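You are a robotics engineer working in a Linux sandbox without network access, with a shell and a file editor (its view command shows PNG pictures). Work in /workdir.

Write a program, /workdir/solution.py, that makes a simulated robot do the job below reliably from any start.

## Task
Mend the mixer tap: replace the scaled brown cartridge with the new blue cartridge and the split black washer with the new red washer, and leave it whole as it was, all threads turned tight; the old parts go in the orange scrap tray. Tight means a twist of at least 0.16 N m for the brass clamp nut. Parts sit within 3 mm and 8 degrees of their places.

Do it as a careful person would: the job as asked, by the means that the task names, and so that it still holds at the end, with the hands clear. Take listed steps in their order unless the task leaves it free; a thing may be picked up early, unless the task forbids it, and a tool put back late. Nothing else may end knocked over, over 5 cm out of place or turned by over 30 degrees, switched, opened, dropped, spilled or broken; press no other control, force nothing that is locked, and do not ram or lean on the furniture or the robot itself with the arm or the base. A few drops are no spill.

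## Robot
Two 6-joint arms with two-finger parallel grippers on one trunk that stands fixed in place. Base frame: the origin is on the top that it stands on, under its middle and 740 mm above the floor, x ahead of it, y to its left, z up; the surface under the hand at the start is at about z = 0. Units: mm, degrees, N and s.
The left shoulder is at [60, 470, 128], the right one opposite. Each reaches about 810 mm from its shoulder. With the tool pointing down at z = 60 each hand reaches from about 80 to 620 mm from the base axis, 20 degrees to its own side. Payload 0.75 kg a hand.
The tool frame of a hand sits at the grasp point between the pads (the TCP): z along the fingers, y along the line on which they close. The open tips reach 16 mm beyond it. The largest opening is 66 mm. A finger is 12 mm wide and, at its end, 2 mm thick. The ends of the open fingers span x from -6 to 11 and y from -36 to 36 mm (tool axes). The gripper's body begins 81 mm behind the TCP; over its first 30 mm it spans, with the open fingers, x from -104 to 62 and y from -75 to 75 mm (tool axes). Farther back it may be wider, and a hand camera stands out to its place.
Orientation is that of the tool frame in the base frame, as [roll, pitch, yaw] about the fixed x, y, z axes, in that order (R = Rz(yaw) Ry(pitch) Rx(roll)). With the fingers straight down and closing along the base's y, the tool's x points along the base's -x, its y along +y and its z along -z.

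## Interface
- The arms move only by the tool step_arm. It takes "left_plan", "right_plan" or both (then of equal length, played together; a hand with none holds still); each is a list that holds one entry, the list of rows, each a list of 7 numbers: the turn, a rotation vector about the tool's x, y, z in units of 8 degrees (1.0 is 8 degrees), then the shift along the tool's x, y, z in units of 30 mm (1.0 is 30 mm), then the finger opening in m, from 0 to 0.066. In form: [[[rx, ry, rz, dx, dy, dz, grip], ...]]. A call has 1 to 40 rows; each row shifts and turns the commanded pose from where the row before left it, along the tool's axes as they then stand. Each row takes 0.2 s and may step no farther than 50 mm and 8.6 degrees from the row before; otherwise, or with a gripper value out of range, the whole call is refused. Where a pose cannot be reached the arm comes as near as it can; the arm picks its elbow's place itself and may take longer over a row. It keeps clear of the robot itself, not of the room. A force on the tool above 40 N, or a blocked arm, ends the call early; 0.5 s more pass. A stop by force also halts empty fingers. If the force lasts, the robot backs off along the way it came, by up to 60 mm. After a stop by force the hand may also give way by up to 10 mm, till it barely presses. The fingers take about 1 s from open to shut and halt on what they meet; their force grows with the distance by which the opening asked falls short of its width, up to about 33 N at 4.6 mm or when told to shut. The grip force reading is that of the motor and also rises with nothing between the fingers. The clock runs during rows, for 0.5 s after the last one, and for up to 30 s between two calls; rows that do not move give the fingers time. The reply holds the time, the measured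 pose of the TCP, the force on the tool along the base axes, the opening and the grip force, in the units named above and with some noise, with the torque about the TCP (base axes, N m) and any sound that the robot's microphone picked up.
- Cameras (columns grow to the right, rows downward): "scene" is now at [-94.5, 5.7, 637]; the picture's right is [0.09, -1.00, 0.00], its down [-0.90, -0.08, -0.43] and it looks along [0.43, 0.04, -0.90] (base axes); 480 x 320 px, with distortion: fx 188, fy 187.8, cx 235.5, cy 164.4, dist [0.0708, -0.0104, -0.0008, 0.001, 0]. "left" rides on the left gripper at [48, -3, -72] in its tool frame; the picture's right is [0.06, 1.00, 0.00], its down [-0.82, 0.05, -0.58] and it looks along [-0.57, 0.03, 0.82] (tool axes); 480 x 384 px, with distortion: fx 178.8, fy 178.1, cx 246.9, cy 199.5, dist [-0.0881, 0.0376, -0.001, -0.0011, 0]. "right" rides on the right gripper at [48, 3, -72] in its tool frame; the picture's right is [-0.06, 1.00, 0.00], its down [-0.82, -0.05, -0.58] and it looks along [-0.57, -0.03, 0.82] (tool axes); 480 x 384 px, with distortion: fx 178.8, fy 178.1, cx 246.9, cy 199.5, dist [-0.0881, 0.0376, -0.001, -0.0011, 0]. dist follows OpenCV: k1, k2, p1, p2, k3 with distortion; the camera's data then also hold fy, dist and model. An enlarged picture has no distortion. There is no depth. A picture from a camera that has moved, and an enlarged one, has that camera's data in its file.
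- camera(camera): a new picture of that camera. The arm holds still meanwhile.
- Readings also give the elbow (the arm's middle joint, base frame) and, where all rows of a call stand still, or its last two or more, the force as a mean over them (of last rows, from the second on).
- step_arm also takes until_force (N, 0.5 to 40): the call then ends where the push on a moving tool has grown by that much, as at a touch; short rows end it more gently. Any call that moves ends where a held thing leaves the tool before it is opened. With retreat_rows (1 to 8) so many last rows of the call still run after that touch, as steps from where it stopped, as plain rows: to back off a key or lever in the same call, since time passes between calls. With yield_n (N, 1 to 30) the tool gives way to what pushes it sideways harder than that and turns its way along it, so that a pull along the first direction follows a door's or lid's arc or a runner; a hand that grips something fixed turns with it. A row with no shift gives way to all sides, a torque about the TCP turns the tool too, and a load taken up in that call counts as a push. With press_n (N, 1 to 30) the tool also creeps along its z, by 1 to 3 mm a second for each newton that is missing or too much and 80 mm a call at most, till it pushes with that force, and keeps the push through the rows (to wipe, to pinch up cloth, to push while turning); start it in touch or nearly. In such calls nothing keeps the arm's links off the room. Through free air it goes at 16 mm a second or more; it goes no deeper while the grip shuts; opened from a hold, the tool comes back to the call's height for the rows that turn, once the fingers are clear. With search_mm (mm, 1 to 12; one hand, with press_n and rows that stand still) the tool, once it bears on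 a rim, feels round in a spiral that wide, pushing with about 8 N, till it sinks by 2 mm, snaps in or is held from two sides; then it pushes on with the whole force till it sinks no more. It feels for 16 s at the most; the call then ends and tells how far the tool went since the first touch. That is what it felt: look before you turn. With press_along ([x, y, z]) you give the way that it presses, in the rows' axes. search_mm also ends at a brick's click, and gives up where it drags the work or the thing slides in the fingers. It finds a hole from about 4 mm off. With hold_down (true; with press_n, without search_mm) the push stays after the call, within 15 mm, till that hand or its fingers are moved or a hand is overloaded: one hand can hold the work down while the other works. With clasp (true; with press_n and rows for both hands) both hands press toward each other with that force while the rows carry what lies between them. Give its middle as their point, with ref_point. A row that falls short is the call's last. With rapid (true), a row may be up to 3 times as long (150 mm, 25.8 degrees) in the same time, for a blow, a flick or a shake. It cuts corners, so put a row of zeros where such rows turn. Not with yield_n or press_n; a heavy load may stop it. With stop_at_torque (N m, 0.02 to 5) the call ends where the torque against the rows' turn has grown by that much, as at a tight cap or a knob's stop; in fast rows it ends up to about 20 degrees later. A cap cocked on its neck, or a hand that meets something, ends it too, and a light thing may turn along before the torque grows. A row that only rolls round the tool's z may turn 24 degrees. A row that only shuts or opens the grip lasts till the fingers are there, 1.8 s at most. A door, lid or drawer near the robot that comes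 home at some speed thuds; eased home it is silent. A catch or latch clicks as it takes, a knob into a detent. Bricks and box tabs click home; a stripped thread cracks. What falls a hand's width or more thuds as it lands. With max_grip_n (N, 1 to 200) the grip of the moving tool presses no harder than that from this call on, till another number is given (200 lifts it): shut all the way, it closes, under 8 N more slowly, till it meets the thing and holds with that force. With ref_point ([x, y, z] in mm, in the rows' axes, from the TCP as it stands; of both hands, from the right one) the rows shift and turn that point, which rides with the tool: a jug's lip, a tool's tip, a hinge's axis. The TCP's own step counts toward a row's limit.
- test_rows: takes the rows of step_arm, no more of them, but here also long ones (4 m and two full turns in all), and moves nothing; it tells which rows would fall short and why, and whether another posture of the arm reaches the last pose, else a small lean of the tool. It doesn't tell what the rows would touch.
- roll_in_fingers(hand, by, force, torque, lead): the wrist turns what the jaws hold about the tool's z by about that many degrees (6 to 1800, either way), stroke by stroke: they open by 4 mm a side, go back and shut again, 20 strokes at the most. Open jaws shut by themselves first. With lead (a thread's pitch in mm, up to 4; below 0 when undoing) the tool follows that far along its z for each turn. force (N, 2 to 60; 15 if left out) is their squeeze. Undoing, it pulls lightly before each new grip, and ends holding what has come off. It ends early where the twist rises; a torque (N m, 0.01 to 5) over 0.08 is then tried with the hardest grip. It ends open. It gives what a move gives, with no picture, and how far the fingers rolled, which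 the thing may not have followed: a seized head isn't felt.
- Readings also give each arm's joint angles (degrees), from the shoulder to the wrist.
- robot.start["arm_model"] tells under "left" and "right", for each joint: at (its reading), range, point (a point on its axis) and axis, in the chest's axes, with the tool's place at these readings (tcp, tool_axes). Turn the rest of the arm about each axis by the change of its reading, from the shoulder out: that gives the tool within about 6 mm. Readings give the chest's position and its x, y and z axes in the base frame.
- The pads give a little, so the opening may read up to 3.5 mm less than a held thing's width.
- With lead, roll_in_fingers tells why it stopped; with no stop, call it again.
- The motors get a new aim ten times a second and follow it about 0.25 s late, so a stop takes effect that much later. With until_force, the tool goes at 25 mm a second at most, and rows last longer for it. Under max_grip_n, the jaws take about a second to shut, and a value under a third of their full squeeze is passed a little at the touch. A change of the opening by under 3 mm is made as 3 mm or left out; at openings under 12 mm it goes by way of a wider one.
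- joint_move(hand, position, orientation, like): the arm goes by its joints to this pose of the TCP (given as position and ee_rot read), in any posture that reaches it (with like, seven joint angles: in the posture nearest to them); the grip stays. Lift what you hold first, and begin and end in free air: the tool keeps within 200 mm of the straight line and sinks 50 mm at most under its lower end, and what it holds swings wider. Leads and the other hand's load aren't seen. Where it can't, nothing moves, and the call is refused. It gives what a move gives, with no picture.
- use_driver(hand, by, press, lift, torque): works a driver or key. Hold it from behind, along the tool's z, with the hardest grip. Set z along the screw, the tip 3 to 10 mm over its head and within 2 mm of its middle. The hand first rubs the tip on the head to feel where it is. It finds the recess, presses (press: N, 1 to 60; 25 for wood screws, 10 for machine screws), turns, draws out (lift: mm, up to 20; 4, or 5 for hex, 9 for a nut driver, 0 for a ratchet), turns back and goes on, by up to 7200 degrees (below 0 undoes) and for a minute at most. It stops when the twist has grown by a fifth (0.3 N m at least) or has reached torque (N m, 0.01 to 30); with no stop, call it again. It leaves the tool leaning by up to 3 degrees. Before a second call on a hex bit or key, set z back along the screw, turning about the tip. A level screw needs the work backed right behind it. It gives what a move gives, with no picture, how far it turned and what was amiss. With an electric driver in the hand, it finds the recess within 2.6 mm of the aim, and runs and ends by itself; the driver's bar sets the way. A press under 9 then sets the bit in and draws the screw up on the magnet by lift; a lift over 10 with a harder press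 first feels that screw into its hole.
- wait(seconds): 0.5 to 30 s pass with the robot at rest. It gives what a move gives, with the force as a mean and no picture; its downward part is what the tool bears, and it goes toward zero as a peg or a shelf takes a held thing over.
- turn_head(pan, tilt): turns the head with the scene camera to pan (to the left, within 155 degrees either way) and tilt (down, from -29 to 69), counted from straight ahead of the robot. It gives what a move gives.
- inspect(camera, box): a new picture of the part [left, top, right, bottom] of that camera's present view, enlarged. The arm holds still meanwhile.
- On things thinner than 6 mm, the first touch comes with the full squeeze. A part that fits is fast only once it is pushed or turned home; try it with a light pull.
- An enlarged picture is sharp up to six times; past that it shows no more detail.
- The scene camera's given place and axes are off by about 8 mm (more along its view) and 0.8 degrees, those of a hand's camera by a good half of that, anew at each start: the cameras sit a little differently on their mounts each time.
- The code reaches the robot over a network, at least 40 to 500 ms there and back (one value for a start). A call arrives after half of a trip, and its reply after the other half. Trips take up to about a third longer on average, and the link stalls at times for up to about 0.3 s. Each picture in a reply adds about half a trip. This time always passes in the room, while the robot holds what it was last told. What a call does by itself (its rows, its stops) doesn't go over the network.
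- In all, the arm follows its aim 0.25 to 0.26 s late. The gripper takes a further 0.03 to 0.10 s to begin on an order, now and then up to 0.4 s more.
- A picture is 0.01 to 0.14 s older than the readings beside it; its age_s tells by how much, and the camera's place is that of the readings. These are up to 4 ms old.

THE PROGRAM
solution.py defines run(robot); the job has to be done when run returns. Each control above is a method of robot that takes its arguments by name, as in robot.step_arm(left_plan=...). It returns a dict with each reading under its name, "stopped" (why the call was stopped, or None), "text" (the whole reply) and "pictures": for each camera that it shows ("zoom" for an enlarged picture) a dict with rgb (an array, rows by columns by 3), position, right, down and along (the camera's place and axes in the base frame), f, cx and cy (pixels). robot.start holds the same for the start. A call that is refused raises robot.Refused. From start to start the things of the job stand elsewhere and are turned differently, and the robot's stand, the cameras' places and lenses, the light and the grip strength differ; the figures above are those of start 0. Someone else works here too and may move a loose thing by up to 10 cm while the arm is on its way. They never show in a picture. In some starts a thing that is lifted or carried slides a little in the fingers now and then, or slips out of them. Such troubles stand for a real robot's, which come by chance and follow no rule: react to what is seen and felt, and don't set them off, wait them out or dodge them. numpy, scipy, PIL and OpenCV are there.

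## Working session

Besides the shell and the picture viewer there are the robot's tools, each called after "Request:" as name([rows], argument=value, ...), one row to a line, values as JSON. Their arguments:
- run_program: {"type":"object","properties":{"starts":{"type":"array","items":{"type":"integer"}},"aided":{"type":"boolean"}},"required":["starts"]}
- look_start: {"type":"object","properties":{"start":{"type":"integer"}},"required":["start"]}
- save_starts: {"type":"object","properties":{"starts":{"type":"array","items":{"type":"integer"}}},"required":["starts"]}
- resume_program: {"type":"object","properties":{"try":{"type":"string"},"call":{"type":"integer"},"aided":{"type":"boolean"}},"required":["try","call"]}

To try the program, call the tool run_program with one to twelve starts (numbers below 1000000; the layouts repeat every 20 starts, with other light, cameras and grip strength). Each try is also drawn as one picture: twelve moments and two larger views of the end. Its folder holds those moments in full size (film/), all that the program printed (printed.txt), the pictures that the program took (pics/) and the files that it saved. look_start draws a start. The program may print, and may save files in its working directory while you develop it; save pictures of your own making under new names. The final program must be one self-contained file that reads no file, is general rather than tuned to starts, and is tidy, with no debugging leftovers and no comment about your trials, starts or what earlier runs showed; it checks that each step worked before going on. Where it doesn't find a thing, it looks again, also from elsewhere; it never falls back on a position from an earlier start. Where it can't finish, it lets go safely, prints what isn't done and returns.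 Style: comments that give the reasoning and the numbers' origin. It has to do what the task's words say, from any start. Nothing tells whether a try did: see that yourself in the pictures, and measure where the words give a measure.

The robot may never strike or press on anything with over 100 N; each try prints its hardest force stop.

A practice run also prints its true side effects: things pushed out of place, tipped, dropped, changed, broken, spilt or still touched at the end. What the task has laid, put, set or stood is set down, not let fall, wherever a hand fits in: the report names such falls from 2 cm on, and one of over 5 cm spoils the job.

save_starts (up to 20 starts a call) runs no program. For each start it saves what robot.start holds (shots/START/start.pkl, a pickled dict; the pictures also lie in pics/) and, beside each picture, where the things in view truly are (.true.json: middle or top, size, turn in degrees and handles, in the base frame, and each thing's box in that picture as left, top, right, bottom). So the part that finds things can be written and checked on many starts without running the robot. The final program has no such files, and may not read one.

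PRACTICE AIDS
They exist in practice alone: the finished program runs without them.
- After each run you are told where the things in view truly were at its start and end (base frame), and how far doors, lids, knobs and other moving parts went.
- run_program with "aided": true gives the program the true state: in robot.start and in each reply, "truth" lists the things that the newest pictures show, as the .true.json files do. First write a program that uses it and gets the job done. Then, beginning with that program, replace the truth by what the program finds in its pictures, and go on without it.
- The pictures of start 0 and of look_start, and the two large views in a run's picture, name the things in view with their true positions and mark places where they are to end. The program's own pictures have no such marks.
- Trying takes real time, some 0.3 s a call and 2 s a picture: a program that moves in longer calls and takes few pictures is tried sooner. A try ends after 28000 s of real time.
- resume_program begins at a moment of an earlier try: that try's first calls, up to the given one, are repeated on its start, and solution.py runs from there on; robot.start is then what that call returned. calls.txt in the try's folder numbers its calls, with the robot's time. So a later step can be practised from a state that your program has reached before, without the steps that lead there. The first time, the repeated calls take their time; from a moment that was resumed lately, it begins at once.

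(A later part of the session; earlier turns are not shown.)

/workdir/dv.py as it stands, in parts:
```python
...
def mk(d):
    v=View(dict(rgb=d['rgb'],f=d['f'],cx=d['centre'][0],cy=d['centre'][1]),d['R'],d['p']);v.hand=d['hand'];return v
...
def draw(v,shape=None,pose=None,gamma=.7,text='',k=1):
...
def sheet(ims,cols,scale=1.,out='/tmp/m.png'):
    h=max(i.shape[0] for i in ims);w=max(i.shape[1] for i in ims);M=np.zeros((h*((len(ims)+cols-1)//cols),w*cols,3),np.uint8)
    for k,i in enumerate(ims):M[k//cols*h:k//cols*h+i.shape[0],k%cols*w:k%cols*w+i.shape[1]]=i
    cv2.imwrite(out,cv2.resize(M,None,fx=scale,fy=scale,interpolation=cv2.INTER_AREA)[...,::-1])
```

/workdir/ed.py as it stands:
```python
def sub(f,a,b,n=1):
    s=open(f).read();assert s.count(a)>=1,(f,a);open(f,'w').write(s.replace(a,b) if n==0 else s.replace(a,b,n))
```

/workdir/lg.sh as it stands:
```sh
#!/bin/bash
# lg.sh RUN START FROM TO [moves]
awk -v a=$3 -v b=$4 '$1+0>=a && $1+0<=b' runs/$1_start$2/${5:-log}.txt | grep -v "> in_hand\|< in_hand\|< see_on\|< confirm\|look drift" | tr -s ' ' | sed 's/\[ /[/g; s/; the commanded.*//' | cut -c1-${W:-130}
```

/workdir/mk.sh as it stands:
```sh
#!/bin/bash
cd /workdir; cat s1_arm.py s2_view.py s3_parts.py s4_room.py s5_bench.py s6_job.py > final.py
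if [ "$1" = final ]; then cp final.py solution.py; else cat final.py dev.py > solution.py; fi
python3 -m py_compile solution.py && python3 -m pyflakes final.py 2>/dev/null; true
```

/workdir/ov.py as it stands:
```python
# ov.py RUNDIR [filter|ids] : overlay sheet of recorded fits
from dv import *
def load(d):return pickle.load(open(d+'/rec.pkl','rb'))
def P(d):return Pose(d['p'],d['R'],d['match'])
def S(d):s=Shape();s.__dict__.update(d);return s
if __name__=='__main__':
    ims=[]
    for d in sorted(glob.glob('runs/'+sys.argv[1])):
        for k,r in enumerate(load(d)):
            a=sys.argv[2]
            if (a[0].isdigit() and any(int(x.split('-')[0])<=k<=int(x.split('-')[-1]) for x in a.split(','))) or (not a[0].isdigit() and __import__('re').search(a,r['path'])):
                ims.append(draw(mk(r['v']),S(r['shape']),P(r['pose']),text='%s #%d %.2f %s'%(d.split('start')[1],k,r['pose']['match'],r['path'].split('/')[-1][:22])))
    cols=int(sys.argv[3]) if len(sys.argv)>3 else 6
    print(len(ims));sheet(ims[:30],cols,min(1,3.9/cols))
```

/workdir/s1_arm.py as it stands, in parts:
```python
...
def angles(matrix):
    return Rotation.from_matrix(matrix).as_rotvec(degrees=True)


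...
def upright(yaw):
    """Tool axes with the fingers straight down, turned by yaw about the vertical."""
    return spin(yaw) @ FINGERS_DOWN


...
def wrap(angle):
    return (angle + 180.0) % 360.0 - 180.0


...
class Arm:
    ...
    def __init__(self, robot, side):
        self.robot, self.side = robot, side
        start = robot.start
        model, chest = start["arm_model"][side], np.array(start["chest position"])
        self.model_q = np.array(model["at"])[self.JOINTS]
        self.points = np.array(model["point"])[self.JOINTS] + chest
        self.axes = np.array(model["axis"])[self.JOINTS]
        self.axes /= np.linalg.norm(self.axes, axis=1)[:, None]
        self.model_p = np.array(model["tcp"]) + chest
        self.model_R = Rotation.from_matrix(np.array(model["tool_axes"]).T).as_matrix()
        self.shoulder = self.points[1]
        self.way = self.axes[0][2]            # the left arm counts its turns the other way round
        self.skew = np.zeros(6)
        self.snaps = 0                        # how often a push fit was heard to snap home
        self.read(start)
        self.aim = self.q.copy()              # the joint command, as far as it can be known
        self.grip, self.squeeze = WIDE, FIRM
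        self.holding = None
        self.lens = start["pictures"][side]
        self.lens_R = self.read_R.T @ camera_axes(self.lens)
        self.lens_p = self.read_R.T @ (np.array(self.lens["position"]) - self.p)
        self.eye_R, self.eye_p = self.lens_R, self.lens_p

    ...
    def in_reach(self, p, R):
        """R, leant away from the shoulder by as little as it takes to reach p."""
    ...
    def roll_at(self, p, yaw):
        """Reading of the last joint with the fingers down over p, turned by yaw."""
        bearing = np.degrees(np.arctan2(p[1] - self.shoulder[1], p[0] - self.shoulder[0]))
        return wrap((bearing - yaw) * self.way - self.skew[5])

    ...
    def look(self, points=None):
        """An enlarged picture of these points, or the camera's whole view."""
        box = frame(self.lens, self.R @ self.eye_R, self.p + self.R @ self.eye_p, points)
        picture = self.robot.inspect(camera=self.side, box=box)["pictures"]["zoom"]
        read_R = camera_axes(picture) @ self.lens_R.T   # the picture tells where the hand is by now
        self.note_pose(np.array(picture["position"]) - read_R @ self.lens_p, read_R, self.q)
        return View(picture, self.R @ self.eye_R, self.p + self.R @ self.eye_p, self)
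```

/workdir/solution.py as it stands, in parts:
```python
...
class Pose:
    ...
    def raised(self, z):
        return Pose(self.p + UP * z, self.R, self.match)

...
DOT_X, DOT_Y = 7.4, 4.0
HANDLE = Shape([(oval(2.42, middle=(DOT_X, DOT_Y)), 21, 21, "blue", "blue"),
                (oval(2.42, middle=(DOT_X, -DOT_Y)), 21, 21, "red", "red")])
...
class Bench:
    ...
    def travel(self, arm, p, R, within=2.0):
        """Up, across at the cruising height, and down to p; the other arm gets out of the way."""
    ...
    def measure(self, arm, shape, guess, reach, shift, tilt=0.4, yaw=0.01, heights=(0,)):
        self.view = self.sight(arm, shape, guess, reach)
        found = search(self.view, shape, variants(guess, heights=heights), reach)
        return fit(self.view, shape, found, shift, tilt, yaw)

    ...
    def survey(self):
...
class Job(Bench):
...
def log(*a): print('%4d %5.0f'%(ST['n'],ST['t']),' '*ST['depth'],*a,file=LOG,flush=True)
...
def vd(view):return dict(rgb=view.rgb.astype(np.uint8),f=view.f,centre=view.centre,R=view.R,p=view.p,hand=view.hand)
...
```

```bash
cd /workdir && ./lg.sh 031 11 300 376 | grep -v "fit#.*rot \[-\?0.0 -\?0.0" | head -90;  grep -h -A1 "roll -270" runs/03[01]_*/log.txt | grep "push 0" | awk '{print $0}' | sed 's/.*err/err/' | tr -s ' ' | sed 's/\[ /[/g' | awk '{printf "%s%s ", $4,$8}'
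```

```text
 303 396 push 2 to [278.9 -57.3 134.6] err [-1.4 0.4 0.9] F [0.3 0.5 9.4] op 28.5
 304 398 push 5 to [278.9 -57.3 129.6] err [0.7 0.7 4.9] F [1.7 3.1 17.3] op 28.5
 305 399 push 5 to [278.9 -57.3 129.6] err [1.5 0.4 4.3] F [2.6 1.4 16.4] op 28.5
 306 399 T new blue cartridge [279.0, -49.0, 138.0] y -89.0 t 5 [96.0, 180.0]
 306 399 fit#49 s0.78 P[281.5 -56.4 98.9] y-180 t4.0 m0.71 d [-2.9 -0.1 0.0] rot [0.5 4.0 0.4]
 308 400 T new blue cartridge [276.0, -50.0, 146.0] y -89.0 t 5 [103.0, 189.0]
 308 400 fit#50 s0.71 P[278.1 -57.6 107.4] y-179 t5.2 m0.75 d [-2.4 -0.3 0.6] rot [0.0 0.9 0.2]
 315 407 push 2 to [277.7 -57.1 134.0] err [-0.7 0.5 1.3] F [0.4 3.0 5.4] op 28.5
 316 408 push 5 to [277.7 -57.1 129.0] err [-0.4 0.5 5.9] F [3.1 4.4 17.8] op 28.5
 317 410 push 5 to [277.7 -57.1 129.0] err [-0.3 0.4 5.9] F [1.2 1.9 16.2] op 28.5
 318 410 T new blue cartridge [275.0, -49.0, 139.0] y -90.0 t 1 [98.0, 180.0]
 318 410 fit#51 s0.75 P[280.6 -56.4 99.9] y180 t0.7 m0.75 d [-1.7 0.0 -0.5] rot [0.0 0.1 -0.1]
 320 411 T new blue cartridge [276.0, -50.0, 146.0] y -89.0 t 2 [104.0, 187.0]
 320 411 fit#52 s0.75 P[281.5 -58.2 107.2] y180 t1.0 m0.79 d [-2.0 -0.3 0.5] rot [0.1 0.5 -0.1]
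 325 416 push 2 to [277.6 -57.2 133.9] err [-0.8 2.3 1.0] F [1.9 4.3 9.4] op 28.5
 326 418 push 5 to [277.6 -57.2 128.9] err [-0.5 2.5 5.8] F [-2.3 -0.8 17.5] op 28.5
 327 419 push 5 to [277.6 -57.2 128.9] err [-0.5 2.6 5.8] F [-1.4 -2.4 17.9] op 28.5
 328 419 T new blue cartridge [275.0, -47.0, 139.0] y -90.0 t 0 [98.0, 180.0]
 328 419 fit#53 s0.79 P[280.3 -54.3 100.2] y180 t1.1 m0.75 d [-1.9 -0.3 -0.2] rot [0.1 0.2 0.1]
 330 420 T new blue cartridge [275.0, -50.0, 144.0] y -90.0 t 1 [103.0, 186.0]
 330 420 fit#54 s0.75 P[281.2 -57.6 105.8] y180 t0.4 m0.78 d [-1.5 -0.6 -0.2] rot [-0.1 -0.3 -0.1]
 331 422 push 2 to [276.3 -57.1 134.0] err [0.7 0.4 0.9] F [9.1 17.0 1.0] op 28.5
 332 424 push 5 to [276.3 -57.1 129.0] err [0.5 0.8 5.8] F [-1.7 -5.6 10.6] op 28.5
 333 425 push 5 to [276.3 -57.1 129.0] err [0.5 0.8 5.8] F [0.1 -0.3 14.8] op 28.5
 334 425 T new blue cartridge [274.0, -49.0, 139.0] y -90.0 t 0 [98.0, 180.0]
 334 425 fit#55 s0.78 P[280.5 -55.9 100.2] y180 t0.9 m0.73 d [-1.5 -0.1 -0.2] rot [-0.0 -0.3 -0.0]
 336 427 T new blue cartridge [274.0, -49.0, 145.0] y -90.0 t 1 [104.0, 187.0]
 336 427 fit#56 s0.73 P[279.4 -57.1 106.7] y179 t0.5 m0.81 d [-1.8 -0.5 0.1] rot [-0.1 0.3 -0.1]
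 341 431 push 2 to [278.7 -57.1 133.9] err [-1.2 -0.8 1.0] F [-0.4 0.5 6.3] op 28.5
 342 433 push 5 to [278.7 -57.1 128.9] err [1.1 -0.6 4.4] F [4.0 8.9 18.3] op 28.5
 343 434 push 5 to [278.7 -57.1 128.9] err [1.2 -0.6 4.4] F [1.9 2.4 13.5] op 28.5
 344 434 T new blue cartridge [279.0, -50.0, 138.0] y -89.0 t 6 [95.0, 181.0]
 344 434 fit#57 s0.81 P[284.3 -58.1 98.9] y-180 t2.2 m0.51 d [-0.9 -0.6 -0.0] rot [-0.7 2.2 0.6]
 345 434 T brass clamp nut [280.0, -326.0, 19.0] y 172.0 t 0 [0.0, 39.0]
 345 434 fit#58 s0.81 P[281.4 -58.3 98.7] y180 t5.5 m0.72 d [-2.0 -0.4 -0.1] rot [-0.9 5.6 0.5]
 347 436 T new blue cartridge [275.0, -50.0, 144.0] y -89.0 t 7 [101.0, 188.0]
 347 436 fit#59 s0.72 P[276.4 -59.3 106.1] y-179 t7.0 m0.82 d [-2.5 -0.1 0.6] rot [0.3 0.6 0.5]
 358 446 push 2 to [276.5 -58.4 133.1] err [-0.5 1.4 1.3] F [0.8 -0.4 5.6] op 28.5
 359 448 push 5 to [276.5 -58.4 128.1] err [-0.3 1.2 6.1] F [-1.5 -5.2 13.5] op 28.5
 360 449 push 5 to [276.5 -58.4 128.1] err [-0.3 1.2 6.1] F [-1.9 -4.6 12.5] op 28.5
 361 449 T new blue cartridge [274.0, -50.0, 139.0] y -90.0 t 1 [98.0, 180.0]
 361 449 fit#60 s0.82 P[279.8 -56.6 100.7] y-180 t1.5 m0.77 d [-2.5 0.0 0.0] rot [0.3 1.0 0.5]
 363 451 T new blue cartridge [275.0, -52.0, 145.0] y -89.0 t 2 [103.0, 186.0]
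 363 451 fit#61 s0.77 P[280.6 -59.7 106.4] y-180 t1.2 m0.88 d [-1.6 -0.1 -0.1] rot [-0.1 -0.2 -0.2]
 369 457 push 2 to [276.5 -55.9 132.8] err [-0.4 2.1 1.3] F [1.2 5.7 9.1] op 28.5
 370 458 push 5 to [276.5 -55.9 127.8] err [-0.3 2.3 6.2] F [-0.4 -1.6 15.3] op 28.5
 371 460 push 5 to [276.5 -55.9 127.8] err [-0.2 2.3 6.2] F [-0.5 -1.9 15.1] op 28.5
 372 460 T new blue cartridge [274.0, -46.0, 139.0] y -90.0 t 0 [98.0, 180.0]
 372 460 fit#62 s0.88 P[280.8 -53.2 100.5] y179 t1.0 m0.86 d [-1.7 -0.2 -0.3] rot [-0.1 0.2 -0.2]
 374 462 T new blue cartridge [275.0, -48.0, 143.0] y -90.0 t 1 [102.0, 185.0]
 374 462 !! slide_on Trouble the new cartridge does not go on
 374 462 !! fit_cartridge Trouble the new cartridge does not go on
 374 462 > recover
 375 463 shut r 28.5 at [276.0 -55.3 139.0] yaw 178
 375 463 > stand_by r (r)
 375 463 > put r P[170.0 -260.0 0.0] y180 t0.0 m0.00
 376 463 T new blue cartridge [274.0, -48.0, 144.0] y -90.0 t 1 [102.0, 185.0]
 376 463 fit#64 s0.81 P[280.4 -55.4 105.5] y180 t0.4 m0.82 d [-1.6 0.1 -0.3] rot [0.0 -0.1 -0.0]
-3.0]-8.0] -1.9]-6.2] -2.6]-3.6] 1.6]-5.7] -1.5]-6.1] -3.5]-7.4] -0.8]-1.3] -3.2]-7.4] -1.5]-8.4] -1.8]-6.2] -1.9]-7.3] -0.2]-7.1] -1.7]-7.7] -4.1]-7.6] -1.9]-8.3] -4.2]-5.0] -2.5]-9.1] -0.2]-4.0] 
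```

```bash
cd /workdir && ./lg.sh 031 13 228 300 | head -40; ./lg.sh 031 13 232 238 moves; ./lg.sh 031 7 330 500 | grep -v "fit#" | head -30; python3 - <<'E'
from ov import *
ims=[]
R=load('runs/031_start8')
for k in(78,79,81):
    r=R[k];ims.append(draw(mk(r['v']),S(r['shape']),P(r['pose']),text='8 #%d'%k))
R=load('runs/031_start13')
for r in R[-2:]:ims.append(draw(mk(r['v']),S(r['shape']),P(r['pose']),text='13 %.2f'%r['pose']['match']))
R=load('runs/031_start12')
for r in R[-1:]:ims.append(draw(mk(r['v']),S(r['shape']),P(r['pose']),text='12 %.2f'%r['pose']['match']))
R=load('runs/031_start7')
for r in [r for r in R if 'new cartridge' in r['path']][:6]:ims.append(draw(mk(r['v']),S(r['shape']),P(r['pose']),text='7 %.2f'%r['pose']['match']))
sheet(ims,4,.8)
E
```

```text
 230 316 T orange scrap tray [322.0, 237.0, 13.0] y -93.0 t 0 [0.0, 25.0]
 230 316 fit#26 s0.51 P[279.6 -49.1 67.3] y180 t0.9 m0.68 d [-0.7 -1.0 -0.4] rot [0.8 -0.3 -0.6]
 230 316 > pull_off r old cartridge P[279.3 -50.1 67.3] y180 t0.0 m0.68
 234 322 shut r 28.9 at [282.0 -49.7 119.9] yaw 0
 235 322 T scaled brown cartridge [278.0, -51.0, 108.0] y -90.0 t 2 [66.0, 149.0]
 235 322 fit#27 s0.68 P[280.2 -50.0 66.3] y180 t0.4 m0.45 d [0.9 -0.3 -1.0] rot [0.3 -0.1 -0.1]
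 236 326 STOP stopped in row 10 (right hand): the held thing left the tool
 236 326 !! pull_off Lost the old cartridge slipped out of the fingers
 236 326 !! scrap Lost the old cartridge slipped out of the fingers
 236 326 > recover
 238 329 > scrap old cartridge -1
 238 329 > see_on_tap r 66 148
 241 331 T scaled brown cartridge [276.0, -51.0, 127.0] y -89.0 t 4 [85.0, 170.0]
 241 331 fit#28 s0.23 P[279.2 -52.5 67.8] y-180 t0.1 m0.32 d [-1.0 -4.4 0.1] rot [0.0 -0.0 0.2]
 241 331 > pull_off r old cartridge P[279.2 -52.6 67.8] y-180 t0.0 m0.32
 247 338 shut r 29.2 at [283.3 -50.2 119.0] yaw -0
 248 338 T scaled brown cartridge [276.0, -53.0, 128.0] y -89.0 t 6 [85.0, 171.0]
 248 338 fit#29 s0.32 P[278.2 -50.5 70.6] y-180 t0.2 m0.37 d [-1.0 -0.6 2.8] rot [-0.1 0.1 -0.1]
 250 342 > stand_by r (r l)
 250 342 > put r P[160.0 80.0 0.0] y-180 t0.0 m0.00
 251 342 T scaled brown cartridge [275.0, -53.0, 171.0] y -88.0 t 7 [128.0, 214.0]
 251 342 fit#30 s0.37 P[277.8 -49.5 113.6] y-180 t1.2 m0.38 d [-0.3 1.7 -0.2] rot [1.5 -0.5 -0.0]
 254 346 T scaled brown cartridge [155.0, 74.0, 210.0] y -87.0 t 15 [165.0, 255.0]
 254 346 T split black washer [324.0, 267.0, 8.0] y -134.0 t 0 [4.0, 12.0]
 254 346 fit#31 s0.38 P[159.4 87.6 154.9] y-179 t11.1 m0.30 d [0.7 1.3 0.3] rot [0.8 -0.5 -0.1]
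 255 346 fit#32 s0.38 P[169.5 88.4 155.1] y179 t24.1 m0.49 d [10.6 1.3 0.6] rot [0.8 -18.8 -2.9]
 259 352 push 0 to [171.7 79.6 53.8] err [0.2 1.0 1.6] F [7.7 23.9 1.1] op 29.2
 260 353 push 0 to [171.7 79.6 51.8] err [0.1 0.8 -1.3] F [7.6 22.0 0.2] op 29.2
 261 354 push 0 to [171.7 79.6 49.8] err [-1.3 -0.8 -3.9] F [7.1 22.9 -3.7] op 29.2
 262 356 push 0 to [171.7 79.6 47.8] err [-0.6 0.1 0.1] F [-8.5 -24.8 -1.5] op 29.2
 263 358 push 0 to [171.7 79.6 45.8] err [0.2 1.6 1.3] F [5.5 18.6 0.4] op 29.2
 264 359 push 0 to [171.7 79.6 43.8] err [0.3 1.7 2.8] F [0.2 0.8 -2.0] op 29.2
 267 363 > fetch l old cartridge
 268 365 > locate l old cartridge
 268 365 > confirm l old cartridge P[160.4 81.8 -1.2] y-180 t0.0 m0.00
 272 372 fit#33 s0.12 P[180.4 89.8 -1.2] y-180 t0.0 m0.00 d [20.0 8.0 0.0] rot [0.0 0.0 0.0]
 276 376 T scaled brown cartridge [98.0, -37.0, 14.0] y -82.0 t 90 [-8.0, 36.0]
 276 376 > confirm l old cartridge P[59.7 -15.3 0.0] y0 t0.0 m122.00
 280 380 fit#34 s0.43 P[80.6 -26.8 -2.1] y-0 t0.1 m0.16 d [20.9 -11.5 -2.1] rot [0.1 -0.0 -0.0]
 280 380 > confirm l old cartridge P[254.5 213.5 0.0] y0 t0.0 m54.60
232 r to [283.3 -50.1 129.3] d [3.6 -2.9 -44.8] err [1.3 0.7 0.1] rot [0.5 -0.2 0.1] push None F [0.8 1.9 4.1] lag [-0.20 0.78 0.2
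233 r to [283.3 -50.1 119.3] d [-1.3 -0.7 -10.1] err [-0.7 -0.1 0.9] rot [0.0 0.1 0.0] push None F [0.4 2.4 4.8] lag [0.20 0.78 0.
234 r fingers 0 drift [-0.6 0.5 -0.3]
237 r fingers 66.0 drift [0.1 0.0 0.1]
238 r to [279.9 -50.6 205.0] d [0.0 0.0 50.0] err [-0.4 -0.9 -2.3] rot [0.0 0.0 0.0] push None F [-6.7 -13.9 -6.2] lag [0.02 0.77 
 332 556 search#55 P[238.2 74.5 0.0] y-78 t0.9 m0.24
 335 560 search#58 P[238.3 74.7 0.8] y-168 t1.0 m0.00
 347 574 search#61 P[237.9 75.3 0.6] y-77 t0.9 m0.07
 360 593 search#64 P[237.3 76.1 1.4] y-167 t1.2 m-0.05
 372 607 search#67 P[237.9 74.9 0.4] y102 t0.9 m0.24
 384 621 > confirm r new cartridge P[233.2 72.9 0.0] y0 t0.0 m427.93
 386 623 > front_of_cartridge r P[237.3 73.7 0.2] y13 t0.8 m0.73
 389 627 search#72 P[237.8 76.4 0.9] y102 t1.1 m0.14
 401 642 search#75 P[238.0 73.1 0.0] y-78 t0.9 m-0.08
 405 647 search#78 P[237.0 74.8 0.8] y-168 t1.1 m-0.03
 417 661 search#81 P[237.7 75.0 0.8] y-78 t0.9 m0.09
 428 677 search#84 P[237.3 76.1 1.4] y-168 t1.2 m-0.07
 440 692 search#87 P[238.0 74.8 -0.1] y-77 t0.8 m0.15
 443 698 > confirm r new cartridge P[229.6 72.2 0.0] y0 t0.0 m745.52
 446 704 > front_of_cartridge r P[237.3 73.8 0.4] y13 t0.7 m0.72
 448 707 search#92 P[237.7 76.1 0.9] y102 t1.1 m0.20
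 460 722 search#95 P[238.5 74.0 0.2] y-77 t0.9 m0.21
 463 725 search#98 P[237.0 75.0 0.8] y-167 t1.0 m0.03
 475 740 search#101 P[237.8 74.6 0.7] y-78 t0.8 m0.07
 487 754 search#104 P[237.2 73.9 0.4] y-78 t0.8 m0.05
 493 764 search#107 P[240.2 73.8 0.1] y-78 t0.5 m0.02
 494 764 T brass clamp nut [350.0, -331.0, 19.0] y -45.0 t 0 [0.0, 39.0]
 499 764 !! locate Trouble the new cartridge is not in sight
 499 764 !! fetch Trouble the new cartridge is not in sight
 499 764 !! fit_cartridge Trouble the new cartridge is not in sight
 499 764 > recover
```

View /tmp/m.png

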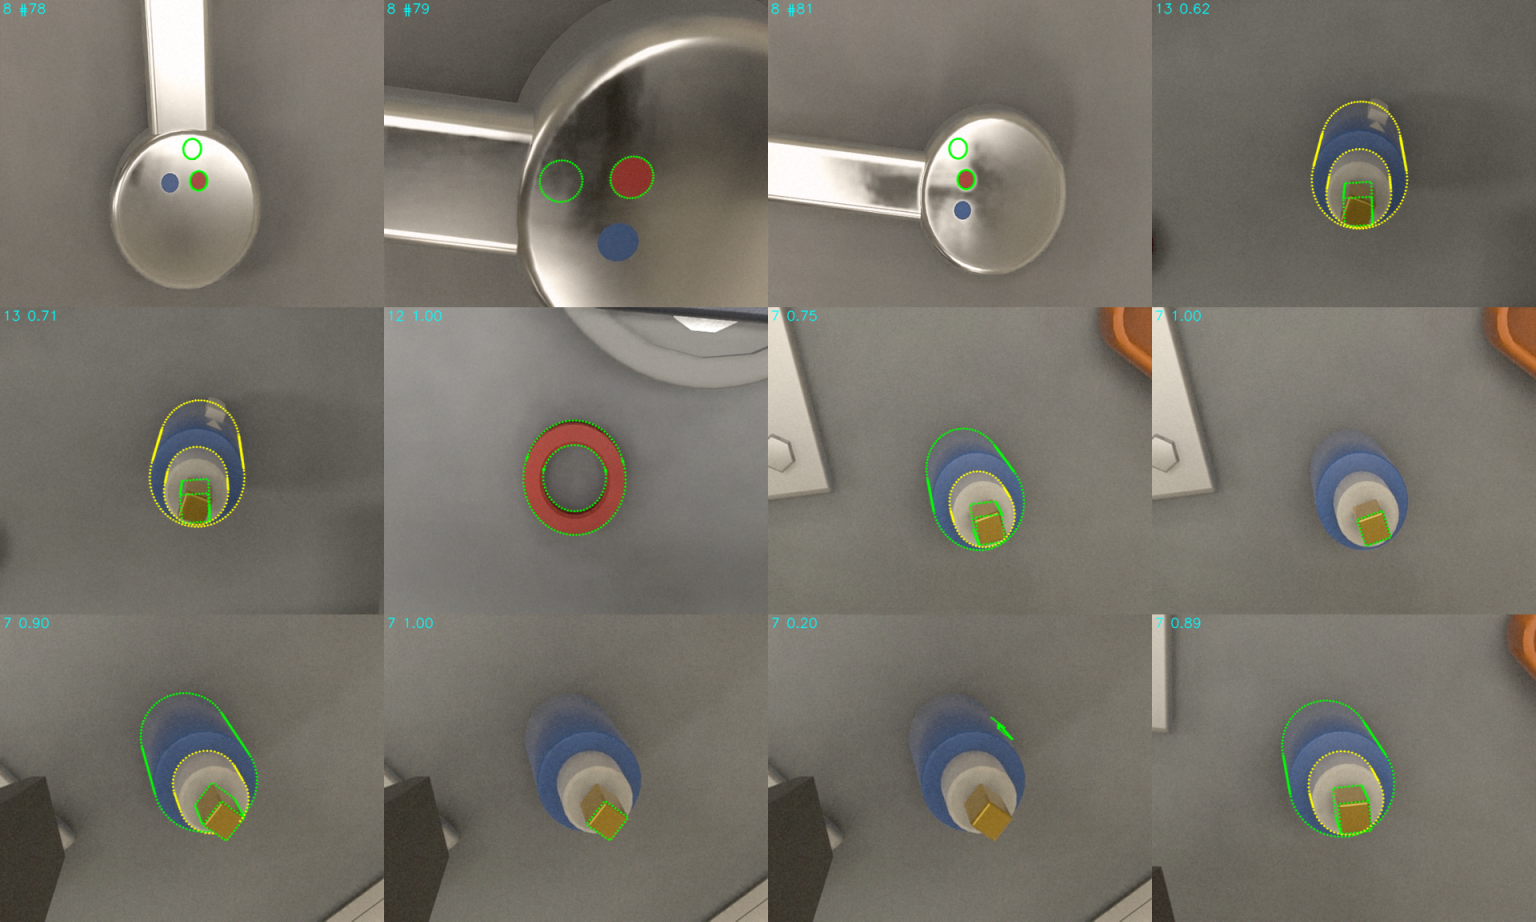

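```bash
cd /workdir && for s in 11 7 6; do echo == $s; grep "look drift" runs/031_start$s/moves.txt | awk '$2=="r"' | tr -s ' ' | sed 's/\[ /[/; s/ r look drift//' | tr '\n' ' ' | cut -c1-1300; echo; done; python3 - <<'E'
import pickle,numpy as np
from scipy.spatial.transform import Rotation as Ro
for s in (11,7,6,1,2,3,4):
    st=pickle.load(open('shots/%d/start.pkl'%s,'rb'))
    for side in('right','left'):
        pic=st['pictures'][side];R=Ro.from_euler('xyz',st[side+'_ee_rot'],degrees=True).as_matrix()
        print(s,side,np.round(R.T@(np.array(pic['position'])-st[side+'_position']),2),np.round(R.T@pic['along'],3),np.round(R.T@pic['right'],3),pic.get('age_s'))
E
```

```text
== 11
19 [0.3 0.3 -0.1] 24 [-0.9 1.0 0.2] 26 [-1.3 0.4 -0.1] 28 [0.0 -0.1 0.1] 31 [-0.6 0.8 -0.6] 39 [-0.0 -0.1 0.2] 48 [-0.2 -0.2 0.1] 51 [-0.1 0.1 0.1] 54 [-0.1 -0.2 -0.3] 69 [0.1 -0.0 -0.0] 75 [0.0 0.1 0.0] 78 [0.1 0.5 0.4] 81 [-0.5 0.7 -0.2] 96 [-0.3 -0.0 -0.2] 134 [0.1 0.0 -0.0] 137 [0.0 -0.1 -0.1] 140 [0.1 0.1 -0.1] 155 [-0.3 -0.2 -0.0] 160 [0.0 0.2 -0.2] 163 [-0.1 0.1 0.5] 166 [0.0 0.8 0.0] 214 [-0.0 0.3 0.1] 220 [-0.2 0.1 0.0] 223 [-0.1 0.1 0.3] 227 [0.2 -0.2 0.2] 275 [-0.3 -0.1 -0.0] 279 [0.1 0.4 0.2] 281 [-0.2 0.2 -0.3] 283 [-1.4 -0.4 -0.1] 287 [0.0 -0.2 0.0] 292 [0.1 -0.2 -0.2] 294 [0.1 -0.3 0.1] 299 [-1.6 -0.1 -0.4] 306 [-1.7 -0.3 0.1] 308 [-1.8 -0.2 0.2] 318 [-1.8 0.0 -0.4] 320 [-1.7 -0.4 0.3] 328 [-1.8 -0.4 -0.3] 330 [-1.7 -0.5 -0.1] 334 [-1.8 -0.0 -0.1] 336 [-1.5 -0.5 -0.0] 344 [-1.8 -0.4 -0.2] 345 [0.0 0.0 0.0] 347 [-1.8 -0.3 0.2] 361 [-1.9 -0.1 -0.2] 363 [-1.7 0.0 -0.1] 372 [-1.7 -0.1 -0.2] 374 [-2.1 -0.5 -0.2] 376 [-1.6 0.1 -0.3] 379 [-0.2 -0.2 -0.4] 394 [0.4 -0.0 0.0] 398 [-0.7 -0.6 -0.4] 400 [-0.6 0.7 -0.0] 402 [-1.1 -0.6 0.0] 406 [-2.0 -0.5 -0.3] 411 [-1.7 -0.1 0.1] 413 [-1.4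 -0.3 0.1] 418 [-0.1 -0.0 -0.2] 424 [0.2 -0.1 -0.0] 437 [-0.2 0.2 -0.1] 441 [-0.1 -0.3 -0.4] 445 [0.1 -0.3 -0.2] 450 [-0.0 0.2 -0.1] 452 [0.1 0.2 0.0] 456 [0.1 0.2 -0.8] 460 [0.3 -0.1 0.4] 462 

== 7
24 [0.1 0.2 -0.1] 27 [1.5 1.4 0.5] 29 [0.9 1.7 -2.1] 32 [0.2 0.3 1.0] 36 [1.3 0.7 -0.3] 44 [0.3 -0.0 0.3] 49 [-0.1 0.0 0.3] 52 [-0.1 0.3 0.4] 55 [-0.3 -0.1 -0.2] 71 [-0.2 -0.1 0.0] 78 [0.1 0.1 0.0] 81 [-0.2 0.2 0.5] 84 [-0.1 -0.3 -0.3] 100 [-0.4 0.2 0.4] 144 [-0.1 -0.1 0.1] 179 [-0.2 -0.2 0.3] 181 [0.2 0.0 0.5] 184 [-0.9 1.8 0.3] 260 [-0.3 0.0 -0.1] 264 [0.3 0.8 -1.3] 267 [-1.4 -0.4 2.4] 279 [-0.2 -0.4 0.1] 282 [-0.0 -0.2 0.2] 294 [1.0 -0.1 0.1] 306 [0.1 0.2 0.2] 313 [1.5 1.6 -0.4] 315 [0.3 0.3 -0.2] 318 [0.0 1.1 -0.1] 320 [-0.7 0.7 -0.5] 332 [0.6 0.0 -0.1] 335 [0.7 0.5 2.4] 347 [1.0 0.2 0.2] 360 [-1.2 0.5 -0.1] 372 [-0.2 0.1 0.1] 384 [-0.3 -0.3 0.4] 386 [0.2 -0.2 -0.9] 389 [-0.8 0.3 -0.2] 401 [0.6 -1.1 -0.5] 405 [0.3 -0.0 0.1] 417 [1.1 0.1 0.5] 428 [-0.8 0.9 0.5] 440 [0.1 -0.1 -2.6] 446 [-0.3 -0.1 0.2] 448 [-0.9 0.3 -0.3] 460 [0.7 -0.2 2.7] 463 [0.3 -0.5 0.1] 475 [1.1 0.2 0.4] 487 [0.3 -0.3 -0.0] 493 [1.0 0.6 0.2] 507 [0.1 -0.2 0.1] 511 [0.2 0.6 0.4] 513 [-0.5 0.3 -0.2] 525 [0.5 -0.3 -0.2] 527 [1.1 -0.3 0.2] 539 [0.9 0.4 0.4] 551 [0.2 -0.2 0.2] 555 [2.2 0.8 -0.5] 558 [-0.2 -0.2 -0.1] 561 [-1.0 0.5 0.1] 563 [-0.6 0.4 -0.1] 575 [0.8 -0.4 -0.5] 578 [0.6 -0.4 -0.2] 590 [1.2 0.2 -0.1] 602 [0.2 0.2 0.2] 607 [1.3 1.1 0.1] 612 [0.7 2.4 0.3] 624 [0.8 1.9 0.3] 636 [1.3 1.6 0.2] 639 [0.6 2

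== 6
21 [-0.2 -0.0 -0.2] 25 [0.4 2.0 -0.1] 27 [-0.4 2.5 -0.2] 30 [0.5 0.3 0.1] 34 [0.3 1.7 -0.5] 42 [0.3 -0.4 -0.1] 46 [0.2 -0.1 -0.4] 48 [0.1 0.0 -0.1] 51 [0.1 -0.3 -0.2] 67 [0.0 -0.3 0.2] 72 [-0.3 -0.0 0.0] 74 [0.1 -0.1 0.1] 77 [-1.1 -0.7 -0.1] 94 [0.1 0.0 -0.3] 129 [-0.2 0.2 -0.1] 131 [0.1 0.2 -0.3] 134 [-0.1 -0.4 -0.2] 217 [-0.0 0.2 -0.2] 221 [0.0 -0.3 -0.4] 223 [-0.6 -0.1 0.1] 225 [-1.6 1.3 0.2] 229 [-1.3 1.8 -0.2] 234 [-1.8 1.6 -0.3] 236 [-1.6 1.6 0.2] 241 [-0.3 -0.3 -0.0] 247 [-0.5 -0.3 0.1] 262 [0.1 0.1 -0.4] 266 [-0.6 -0.2 -0.3] 270 [0.3 0.9 -0.4] 276 [0.4 1.1 0.0] 278 [0.6 0.9 -0.0] 282 [0.1 -0.1 -0.2] 286 [-0.1 0.1 -0.1] 288 [-0.1 0.3 -0.0] 294 [-0.1 -0.3 -0.2] 302 [0.1 -0.1 -0.4] 306 [-0.1 -0.5 -0.2] 309 [-0.0 -0.1 -0.2] 314 [-0.1 -0.0 -0.3] 316 [0.0 0.1 0.1] 320 [-0.0 -0.1 -0.1] 333 [0.1 0.2 -0.2] 335 [0.0 -0.1 -0.2] 344 [0.0 0.0 0.1] 387 [0.1 0.1 -0.5] 391 [0.2 -0.2 0.2] 395 [-1.1 -0.4 -0.4] 402 [-1.3 -0.1 -0.2] 404 [-1.0 -0.2 0.2] 409 [-0.0 -0.1 -0.2] 419 [0.0 0.1 -0.3] 427 [0.2 -0.2 -0.0] 430 [-0.5 0.0 -0.1] 434 [0.1 -0.3 -0.3] 435 [-0.0 0.0 -0.0] 439 [-0.1 0.2 -0.6] 444 [0.2 -0.1 -0.2] 446 [0.3 -0.3 0.1] 451 [0.0 0.3 -0.1] 464 [0.1 0.4 -0.1] 474 [-0.1 -0.2 0.0] 

11 right [ 48.5    2.66 -71.02] [-0.575 -0.034  0.818] [-0.06   0.998 -0.   ] 0.052
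11 left [ 47.38  -2.97 -71.41] [-0.574  0.034  0.818] [ 0.059  0.998 -0.   ] 0.038
7 right [ 47.25   4.   -70.81] [-0.573 -0.033  0.819] [-0.059  0.998 -0.   ] 0.027
7 left [ 47.59  -2.67 -71.21] [-0.574  0.034  0.818] [0.06  0.998 0.001] 0.035
6 right [ 48.27   3.71 -71.11] [-0.573 -0.035  0.819] [-0.061  0.998  0.   ] 0.051
6 left [ 47.23  -2.63 -71.35] [-0.573  0.034  0.818] [0.06  0.998 0.   ] 0.022
1 right [ 47.92   2.36 -71.31] [-0.575 -0.035  0.818] [-0.061  0.998 -0.   ] 0.08
1 left [ 47.28  -2.45 -71.31] [-0.576  0.034  0.817] [0.06  0.998 0.   ] 0.093
2 right [ 46.68   3.17 -71.12] [-0.574 -0.036  0.818] [-0.061  0.998  0.001] 0.044
2 left [ 47.5   -2.68 -71.42] [-0.574  0.033  0.818] [0.058 0.998 0.   ] 0.045
3 right [ 47.34   4.14 -71.16] [-0.574 -0.035  0.818] [-0.058  0.998  0.002] 0.017
3 left [ 47.3   -2.75 -71.04] [-0.575  0.033  0.818] [0.061 0.998 0.002] 0.024
4 right [ 48.2    4.   -70.94] [-0.575 -0.033  0.818] [-0.059  0.998 -0.001] 0.023
4 left [ 47.46  -2.69 -71.39] [-0.574  0.035  0.818] [ 0.06   0.998 -0.   ] 0.029
```

```bash
cd /workdir && python3 - <<'E'
import pickle,numpy as np
from scipy.spatial.transform import Rotation as Ro
for side in('right','left'):
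    L=[]
    for s in range(20):
        st=pickle.load(open('shots/%d/start.pkl'%s,'rb'))
        pic=st['pictures'][side];R=Ro.from_euler('xyz',st[side+'_ee_rot'],degrees=True).as_matrix()
        L.append(R.T@(np.array(pic['position'])-st[side+'_position']))
    print(side,np.mean(L,0).round(2),np.std(L,0).round(2))
E
python3 - <<'E'
from ed import sub
sub('s1_arm.py','''        self.lens_p = self.read_R.T @ (np.array(self.lens["position"]) - self.p)
''','''        self.lens_p = np.array([47.4, -2.7 * np.sign(self.shoulder[1]), -71.3])
        # Pictures and readings place the hand up to 1 mm apart, always the same way.
        self.lens_shift = np.array(self.lens["position"]) - self.read_R @ self.lens_p - self.p
''')
sub('s1_arm.py','''- read_R @ self.lens_p, read_R, self.q)''','''- read_R @ self.lens_p - self.lens_shift, read_R, self.q)''')
E
./mk.sh; cat >> solution.py <<'E'
def _run(robot):
    j=Job(robot);j.survey();out=[]
    for arm in (j.main,):
        tap=j.tap[arm]
        for z in (185,260):
            for yaw in (0,-60,-150 if arm.side=='right' else 60,90 if arm.side=='right' else -90,180,0):
                p=tap([0,0,z]);R=arm.in_reach(p,upright(yaw))
                if abs(arm.roll_at(p,yaw))>168:continue
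                j.travel(arm,p,R,1.0);p0=arm.p
                pose=j.measure(arm,HANDLE,tap.raised(135),8,(3,3,3),yaw=3)
                log('RES',z,yaw,pose([DOT_X,0,21]),'y%.1f'%wrap(pose.yaw-180),'m%.2f'%pose.match,'drift',arm.p-p0)
                out.append((vd(j.view),pose.p,pose.R))
        log('RES skew',arm.skew,'eye',arm.eye_p,angles(arm.lens_R.T@arm.eye_R),'shift',arm.lens_shift,tap([DOT_X,0,156]))
E
```

```text
right [ 47.61   2.99 -71.01] [0.75 0.86 0.17]
left [ 47.46  -2.81 -71.26] [0.19 0.18 0.14]
```

Request:
run_program(starts=[11,6,4,0])

```text
start 11: the program ran to its end; ended at 117 s after 87 calls; force stops 0; side effects: none; picture: runs/032_start11/film.png
truly, at the start (base frame, mm): new blue cartridge middle [377.0, -132.0, 41.0], turned 72.0 degrees; new red washer middle [252.0, -215.0, 4.0], turned 10.0 degrees; chrome shroud middle [280.0, -50.0, 108.0], turned -90.0 degrees; mixer handle middle [249.0, -50.0, 145.0], turned -90.0 degrees; scrap tray top [386.0, 223.0, 4.0], turned -89.0 degrees; orange scrap tray middle [386.0, 223.0, 13.0], turned -89.0 degrees; leaflet middle [568.0, 68.0, 133.0], turned -86.0 degrees
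truly, at the end (base frame, mm): new blue cartridge middle [377.0, -132.0, 41.0], turned 72.0 degrees; new red washer middle [252.0, -215.0, 4.0], turned 10.0 degrees; chrome shroud middle [280.0, -50.0, 108.0], turned -90.0 degrees; mixer handle middle [249.0, -50.0, 145.0], turned -90.0 degrees; scrap tray top [386.0, 223.0, 4.0], turned -89.0 degrees; orange scrap tray middle [386.0, 223.0, 13.0], turned -89.0 degrees; leaflet middle [568.0, 68.0, 133.0], turned -86.0 degrees

start 6: the program ran to its end; ended at 123 s after 92 calls; force stops 0; side effects: none; picture: runs/032_start6/film.png
truly, at the start (base frame, mm): new blue cartridge middle [141.0, -213.0, 41.0], turned 115.0 degrees; new red washer middle [216.0, -268.0, 4.0], turned -72.0 degrees; chrome shroud middle [180.0, -50.0, 108.0], turned -90.0 degrees; mixer handle middle [149.0, -50.0, 145.0], turned -90.0 degrees; scrap tray top [147.0, 260.0, 4.0], turned -95.0 degrees; leaflet middle [459.0, -134.0, 133.0], turned -72.0 degrees; orange scrap tray middle [147.0, 260.0, 13.0], turned -95.0 degrees
truly, at the end (base frame, mm): new blue cartridge middle [141.0, -213.0, 41.0], turned 115.0 degrees; new red washer middle [216.0, -268.0, 4.0], turned -72.0 degrees; chrome shroud middle [180.0, -50.0, 108.0], turned -90.0 degrees; mixer handle middle [149.0, -50.0, 145.0], turned -90.0 degrees; scrap tray top [147.0, 260.0, 4.0], turned -95.0 degrees; orange scrap tray middle [147.0, 260.0, 13.0], turned -95.0 degrees; leaflet middle [459.0, -134.0, 133.0], turned -72.0 degrees

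start 4: the program ran to its end; ended at 113 s after 92 calls; force stops 0; side effects: none; picture: runs/032_start4/film.png
truly, at the start (base frame, mm): new blue cartridge middle [245.0, -234.0, 41.0], turned 122.0 degrees; new red washer middle [323.0, -104.0, 4.0], turned -51.0 degrees; chrome shroud middle [330.0, 50.0, 108.0], turned -90.0 degrees; mixer handle middle [300.0, 50.0, 145.0], turned -90.0 degrees; scrap tray top [180.0, 213.0, 4.0], turned -63.0 degrees; orange scrap tray middle [180.0, 213.0, 13.0], turned -63.0 degrees; leaflet middle [577.0, 112.0, 133.0], turned -110.0 degrees
truly, at the end (base frame, mm): new blue cartridge middle [245.0, -234.0, 41.0], turned 122.0 degrees; new red washer middle [323.0, -104.0, 4.0], turned -51.0 degrees; chrome shroud middle [330.0, 50.0, 108.0], turned -90.0 degrees; mixer handle middle [300.0, 50.0, 145.0], turned -90.0 degrees; scrap tray top [180.0, 213.0, 4.0], turned -63.0 degrees; leaflet middle [577.0, 112.0, 133.0], turned -110.0 degrees; orange scrap tray middle [180.0, 213.0, 13.0], turned -63.0 degrees

start 0: the program ran to its end; ended at 118 s after 82 calls; force stops 0; side effects: none; picture: runs/032_start0/film.png
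truly, at the start (base frame, mm): new blue cartridge middle [202.0, -143.0, 41.0], turned 46.0 degrees; new red washer middle [108.0, -177.0, 4.0], turned 168.0 degrees; chrome shroud middle [230.0, 0.0, 108.0], turned -90.0 degrees; mixer handle middle [199.0, 0.0, 145.0], turned -90.0 degrees; scrap tray top [151.0, 247.0, 4.0], turned -124.0 degrees; leaflet middle [530.0, -131.0, 133.0], turned -79.0 degrees; orange scrap tray middle [151.0, 247.0, 13.0], turned -124.0 degrees
truly, at the end (base frame, mm): new blue cartridge middle [202.0, -143.0, 41.0], turned 46.0 degrees; new red washer middle [108.0, -177.0, 4.0], turned 168.0 degrees; chrome shroud middle [230.0, 0.0, 108.0], turned -90.0 degrees; mixer handle middle [199.0, 0.0, 145.0], turned -90.0 degrees; scrap tray top [151.0, 247.0, 4.0], turned -124.0 degrees; orange scrap tray middle [151.0, 247.0, 13.0], turned -124.0 degrees; leaflet middle [530.0, -131.0, 133.0], turned -79.0 degrees
```

```bash
cd /workdir && for s in 11 6 4 0; do echo == $s; grep RES runs/032_start$s/log.txt | cut -c17- | tr -s ' '; done
```

```text
== 11
185 0 [275.7 -57.7 158.0] y-0.4 m1.00 drift [-0.2 0.3 -0.0]
185 -60 [276.2 -57.2 158.1] y-0.0 m1.00 drift [0.0 0.2 0.1]
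185 -150 [277.4 -57.7 158.0] y0.6 m1.00 drift [ 0.5 -0.3 -0.0]
185 90 [276.8 -59.2 158.8] y0.2 m1.00 drift [ 0.1 -0.5 0.0]
185 180 [277.3 -58.0 158.0] y0.4 m1.00 drift [ 0.2 -0.2 -0.0]
185 0 [275.9 -57.9 158.1] y-0.4 m1.00 drift [ 0.1 -0.1 0.2]
260 0 [274.9 -57.6 158.1] y0.1 m1.00 drift [ 0.1 -0.0 -0.1]
260 -60 [275.6 -57.4 157.4] y0.0 m1.00 drift [ 0.2 -0.0 -0.1]
260 -150 [276.3 -57.4 157.5] y0.4 m1.00 drift [ 0.6 -0.1 0.2]
260 90 [275.6 -58.4 158.6] y0.3 m1.00 drift [-0.1 -0.1 0.1]
260 180 [276.5 -57.9 157.7] y0.3 m1.00 drift [ 0.4 -0.3 0.1]
260 0 [275.1 -57.6 158.1] y0.0 m1.00 drift [ 0.3 -0.3 0.1]
skew [ 0.0 0.0 0.0 2.0 -2.6 -1.6] eye [ 46.3 2.2 -69.6] [ 0.3 -0.5 0.2] shift [-1.1 -0.1 -0.3] [276.2 -58.4 157.8]
== 6
185 0 [172.1 -54.7 155.3] y0.0 m1.00 drift [ 0.4 -0.1 0.1]
185 -60 [172.6 -54.3 155.0] y-0.0 m1.00 drift [ 0.1 0.1 -0.2]
185 -150 [173.4 -55.0 155.4] y0.3 m1.00 drift [ 0.2 -0.6 0.3]
185 90 [172.4 -55.8 155.2] y0.0 m1.00 drift [-0.4 -0.4 -0.3]
185 180 [173.5 -55.3 155.1] y0.1 m1.00 drift [ 0.3 -0.4 -0.1]
185 0 [171.9 -54.9 155.6] y0.1 m1.00 drift [-0.0 -0.3 -0.0]
260 0 [172.5 -54.7 155.1] y0.0 m1.00 drift [ 0.0 -0.1 0.5]
260 -60 [173.1 -53.8 155.0] y0.2 m1.00 drift [ 0.2 -0.1 0.1]
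260 -150 [174.2 -54.4 154.5] y0.2 m1.00 drift [ 0.4 -0.4 0.1]
260 90 [173.4 -55.6 154.9] y-0.1 m1.00 drift [-0.1 -0.1 0.3]
260 180 [174.3 -55.0 154.5] y0.1 m1.00 drift [ 0.1 -0.6 -0.2]
260 0 [172.4 -54.5 155.2] y0.0 m1.00 drift [ 0.1 -0.1 -0.2]
skew [ 0.0 0.0 0.0 -2.7 -1.4 1.0] eye [ 49.7 0.7 -74.5] [-0.2 -0.3 0.1] shift [-0.9 1.0 -0.2] [172.7 -55.5 154.3]
== 4
185 0 [324.6 53.5 154.8] y-0.1 m1.00 drift [ 0.2 -0.1 -0.3]
185 -60 [324.7 54.3 154.8] y0.1 m1.00 drift [-0.2 0.1 -0.3]
185 60 [324.8 52.8 155.2] y0.0 m1.00 drift [ 0.3 -0.0 -0.3]
185 -90 [325.0 54.3 154.6] y0.2 m1.00 drift [-0.2 -0.0 -0.3]
185 180 [325.9 53.7 154.8] y0.0 m1.00 drift [ 0.3 0.4 -0.4]
185 0 [324.4 53.7 154.8] y-0.0 m1.00 drift [ 0.2 0.5 -0.2]
260 0 [324.8 53.5 154.4] y0.1 m1.00 drift [-0.1 -0.3 0.1]
260 -60 [325.4 53.7 154.9] y0.3 m1.00 drift [ 0.0 -0.3 -0.1]
260 60 [324.7 52.9 154.3] y0.3 m1.00 drift [ 0.0 -0.2 -0.1]
260 -90 [325.8 53.8 154.8] y0.0 m1.00 drift [-0.2 0.1 0.2]
260 180 [325.9 53.3 154.4] y0.1 m1.00 drift [-0.1 0.2 -0.3]
260 0 [324.7 53.3 154.2] y-0.0 m1.00 drift [-0.2 -0.4 0.1]
skew [ 0.0 0.0 0.0 -0.1 -1.4 -0.5] eye [ 45.3 -2.1 -72.7] [ 0.2 0.0 -0.2] shift [-0.1 0.0 0.1] [325.1 54.1 154.3]
== 0
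185 0 [224.4 -2.8 152.8] y0.1 m1.00 drift [-0.2 0.2 -0.1]
185 -60 [224.8 -2.2 152.0] y0.3 m1.00 drift [ 0.1 -0.1 -0.6]
185 -150 [226.6 -2.2 152.7] y0.3 m1.00 drift [ 0.4 0.5 -0.4]
185 90 [225.2 -3.9 152.6] y0.1 m1.00 drift [-0.1 -0.2 0.2]
185 180 [225.9 -2.9 153.2] y0.1 m1.00 drift [-0.2 -0.0 0.5]
185 0 [224.6 -3.0 152.8] y0.1 m1.00 drift [ 0.2 0.2 -0.2]
260 0 [224.3 -2.0 152.1] y0.3 m1.00 drift [ 0.3 0.7 -0.7]
260 -60 [224.6 -1.4 151.5] y0.1 m1.00 drift [ 0.4 0.5 -0.5]
260 -150 [226.2 -1.6 151.7] y0.1 m1.00 drift [ 0.5 0.4 -0.5]
260 90 [225.5 -3.7 151.8] y0.1 m1.00 drift [ 0.2 -0.2 -0.1]
260 180 [226.2 -2.2 151.7] y0.1 m1.00 drift [ 0.5 -0.2 -0.3]
260 0 [223.9 -2.2 152.2] y0.3 m1.00 drift [-0.1 0.4 -0.3]
skew [ 0.0 0.0 0.0 1.3 -1.2 -3.9] eye [ 43.7 4.6 -72.9] [-0.1 -0.1 0.1] shift [ 1.0 -0.6 -0.4] [225.6 -3.1 151.2]
```

```bash
cd /workdir && cat > t2.py <<'E'
from ov import *
ims=[]
R=load('runs/031_start7')
for k in(55,58,61,67,72,92):
    r=R[k];v=mk(r['v']);ims.append(draw(v,S(r['shape']),P(r['pose']),text='7 #%d %.2f cam%s'%(k,r['pose']['match'],(v.p-r['pose']['p']).round())))
R=load('runs/031_start13')
for k in(26,27,28,29,30,34):
    r=R[k];v=mk(r['v']);ims.append(draw(v,text='13 #%d'%k))
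sheet(ims,4,.8)
E
python3 t2.py; ls runs/031_start12/film | head -20
```

```text
00_0s.png
01_18s.png
02_45s.png
03_67s.png
04_89s.png
05_113s.png
06_137s.png
07_175s.png
08_222s.png
09_276s.png
10_343s.png
11_417s.png
```

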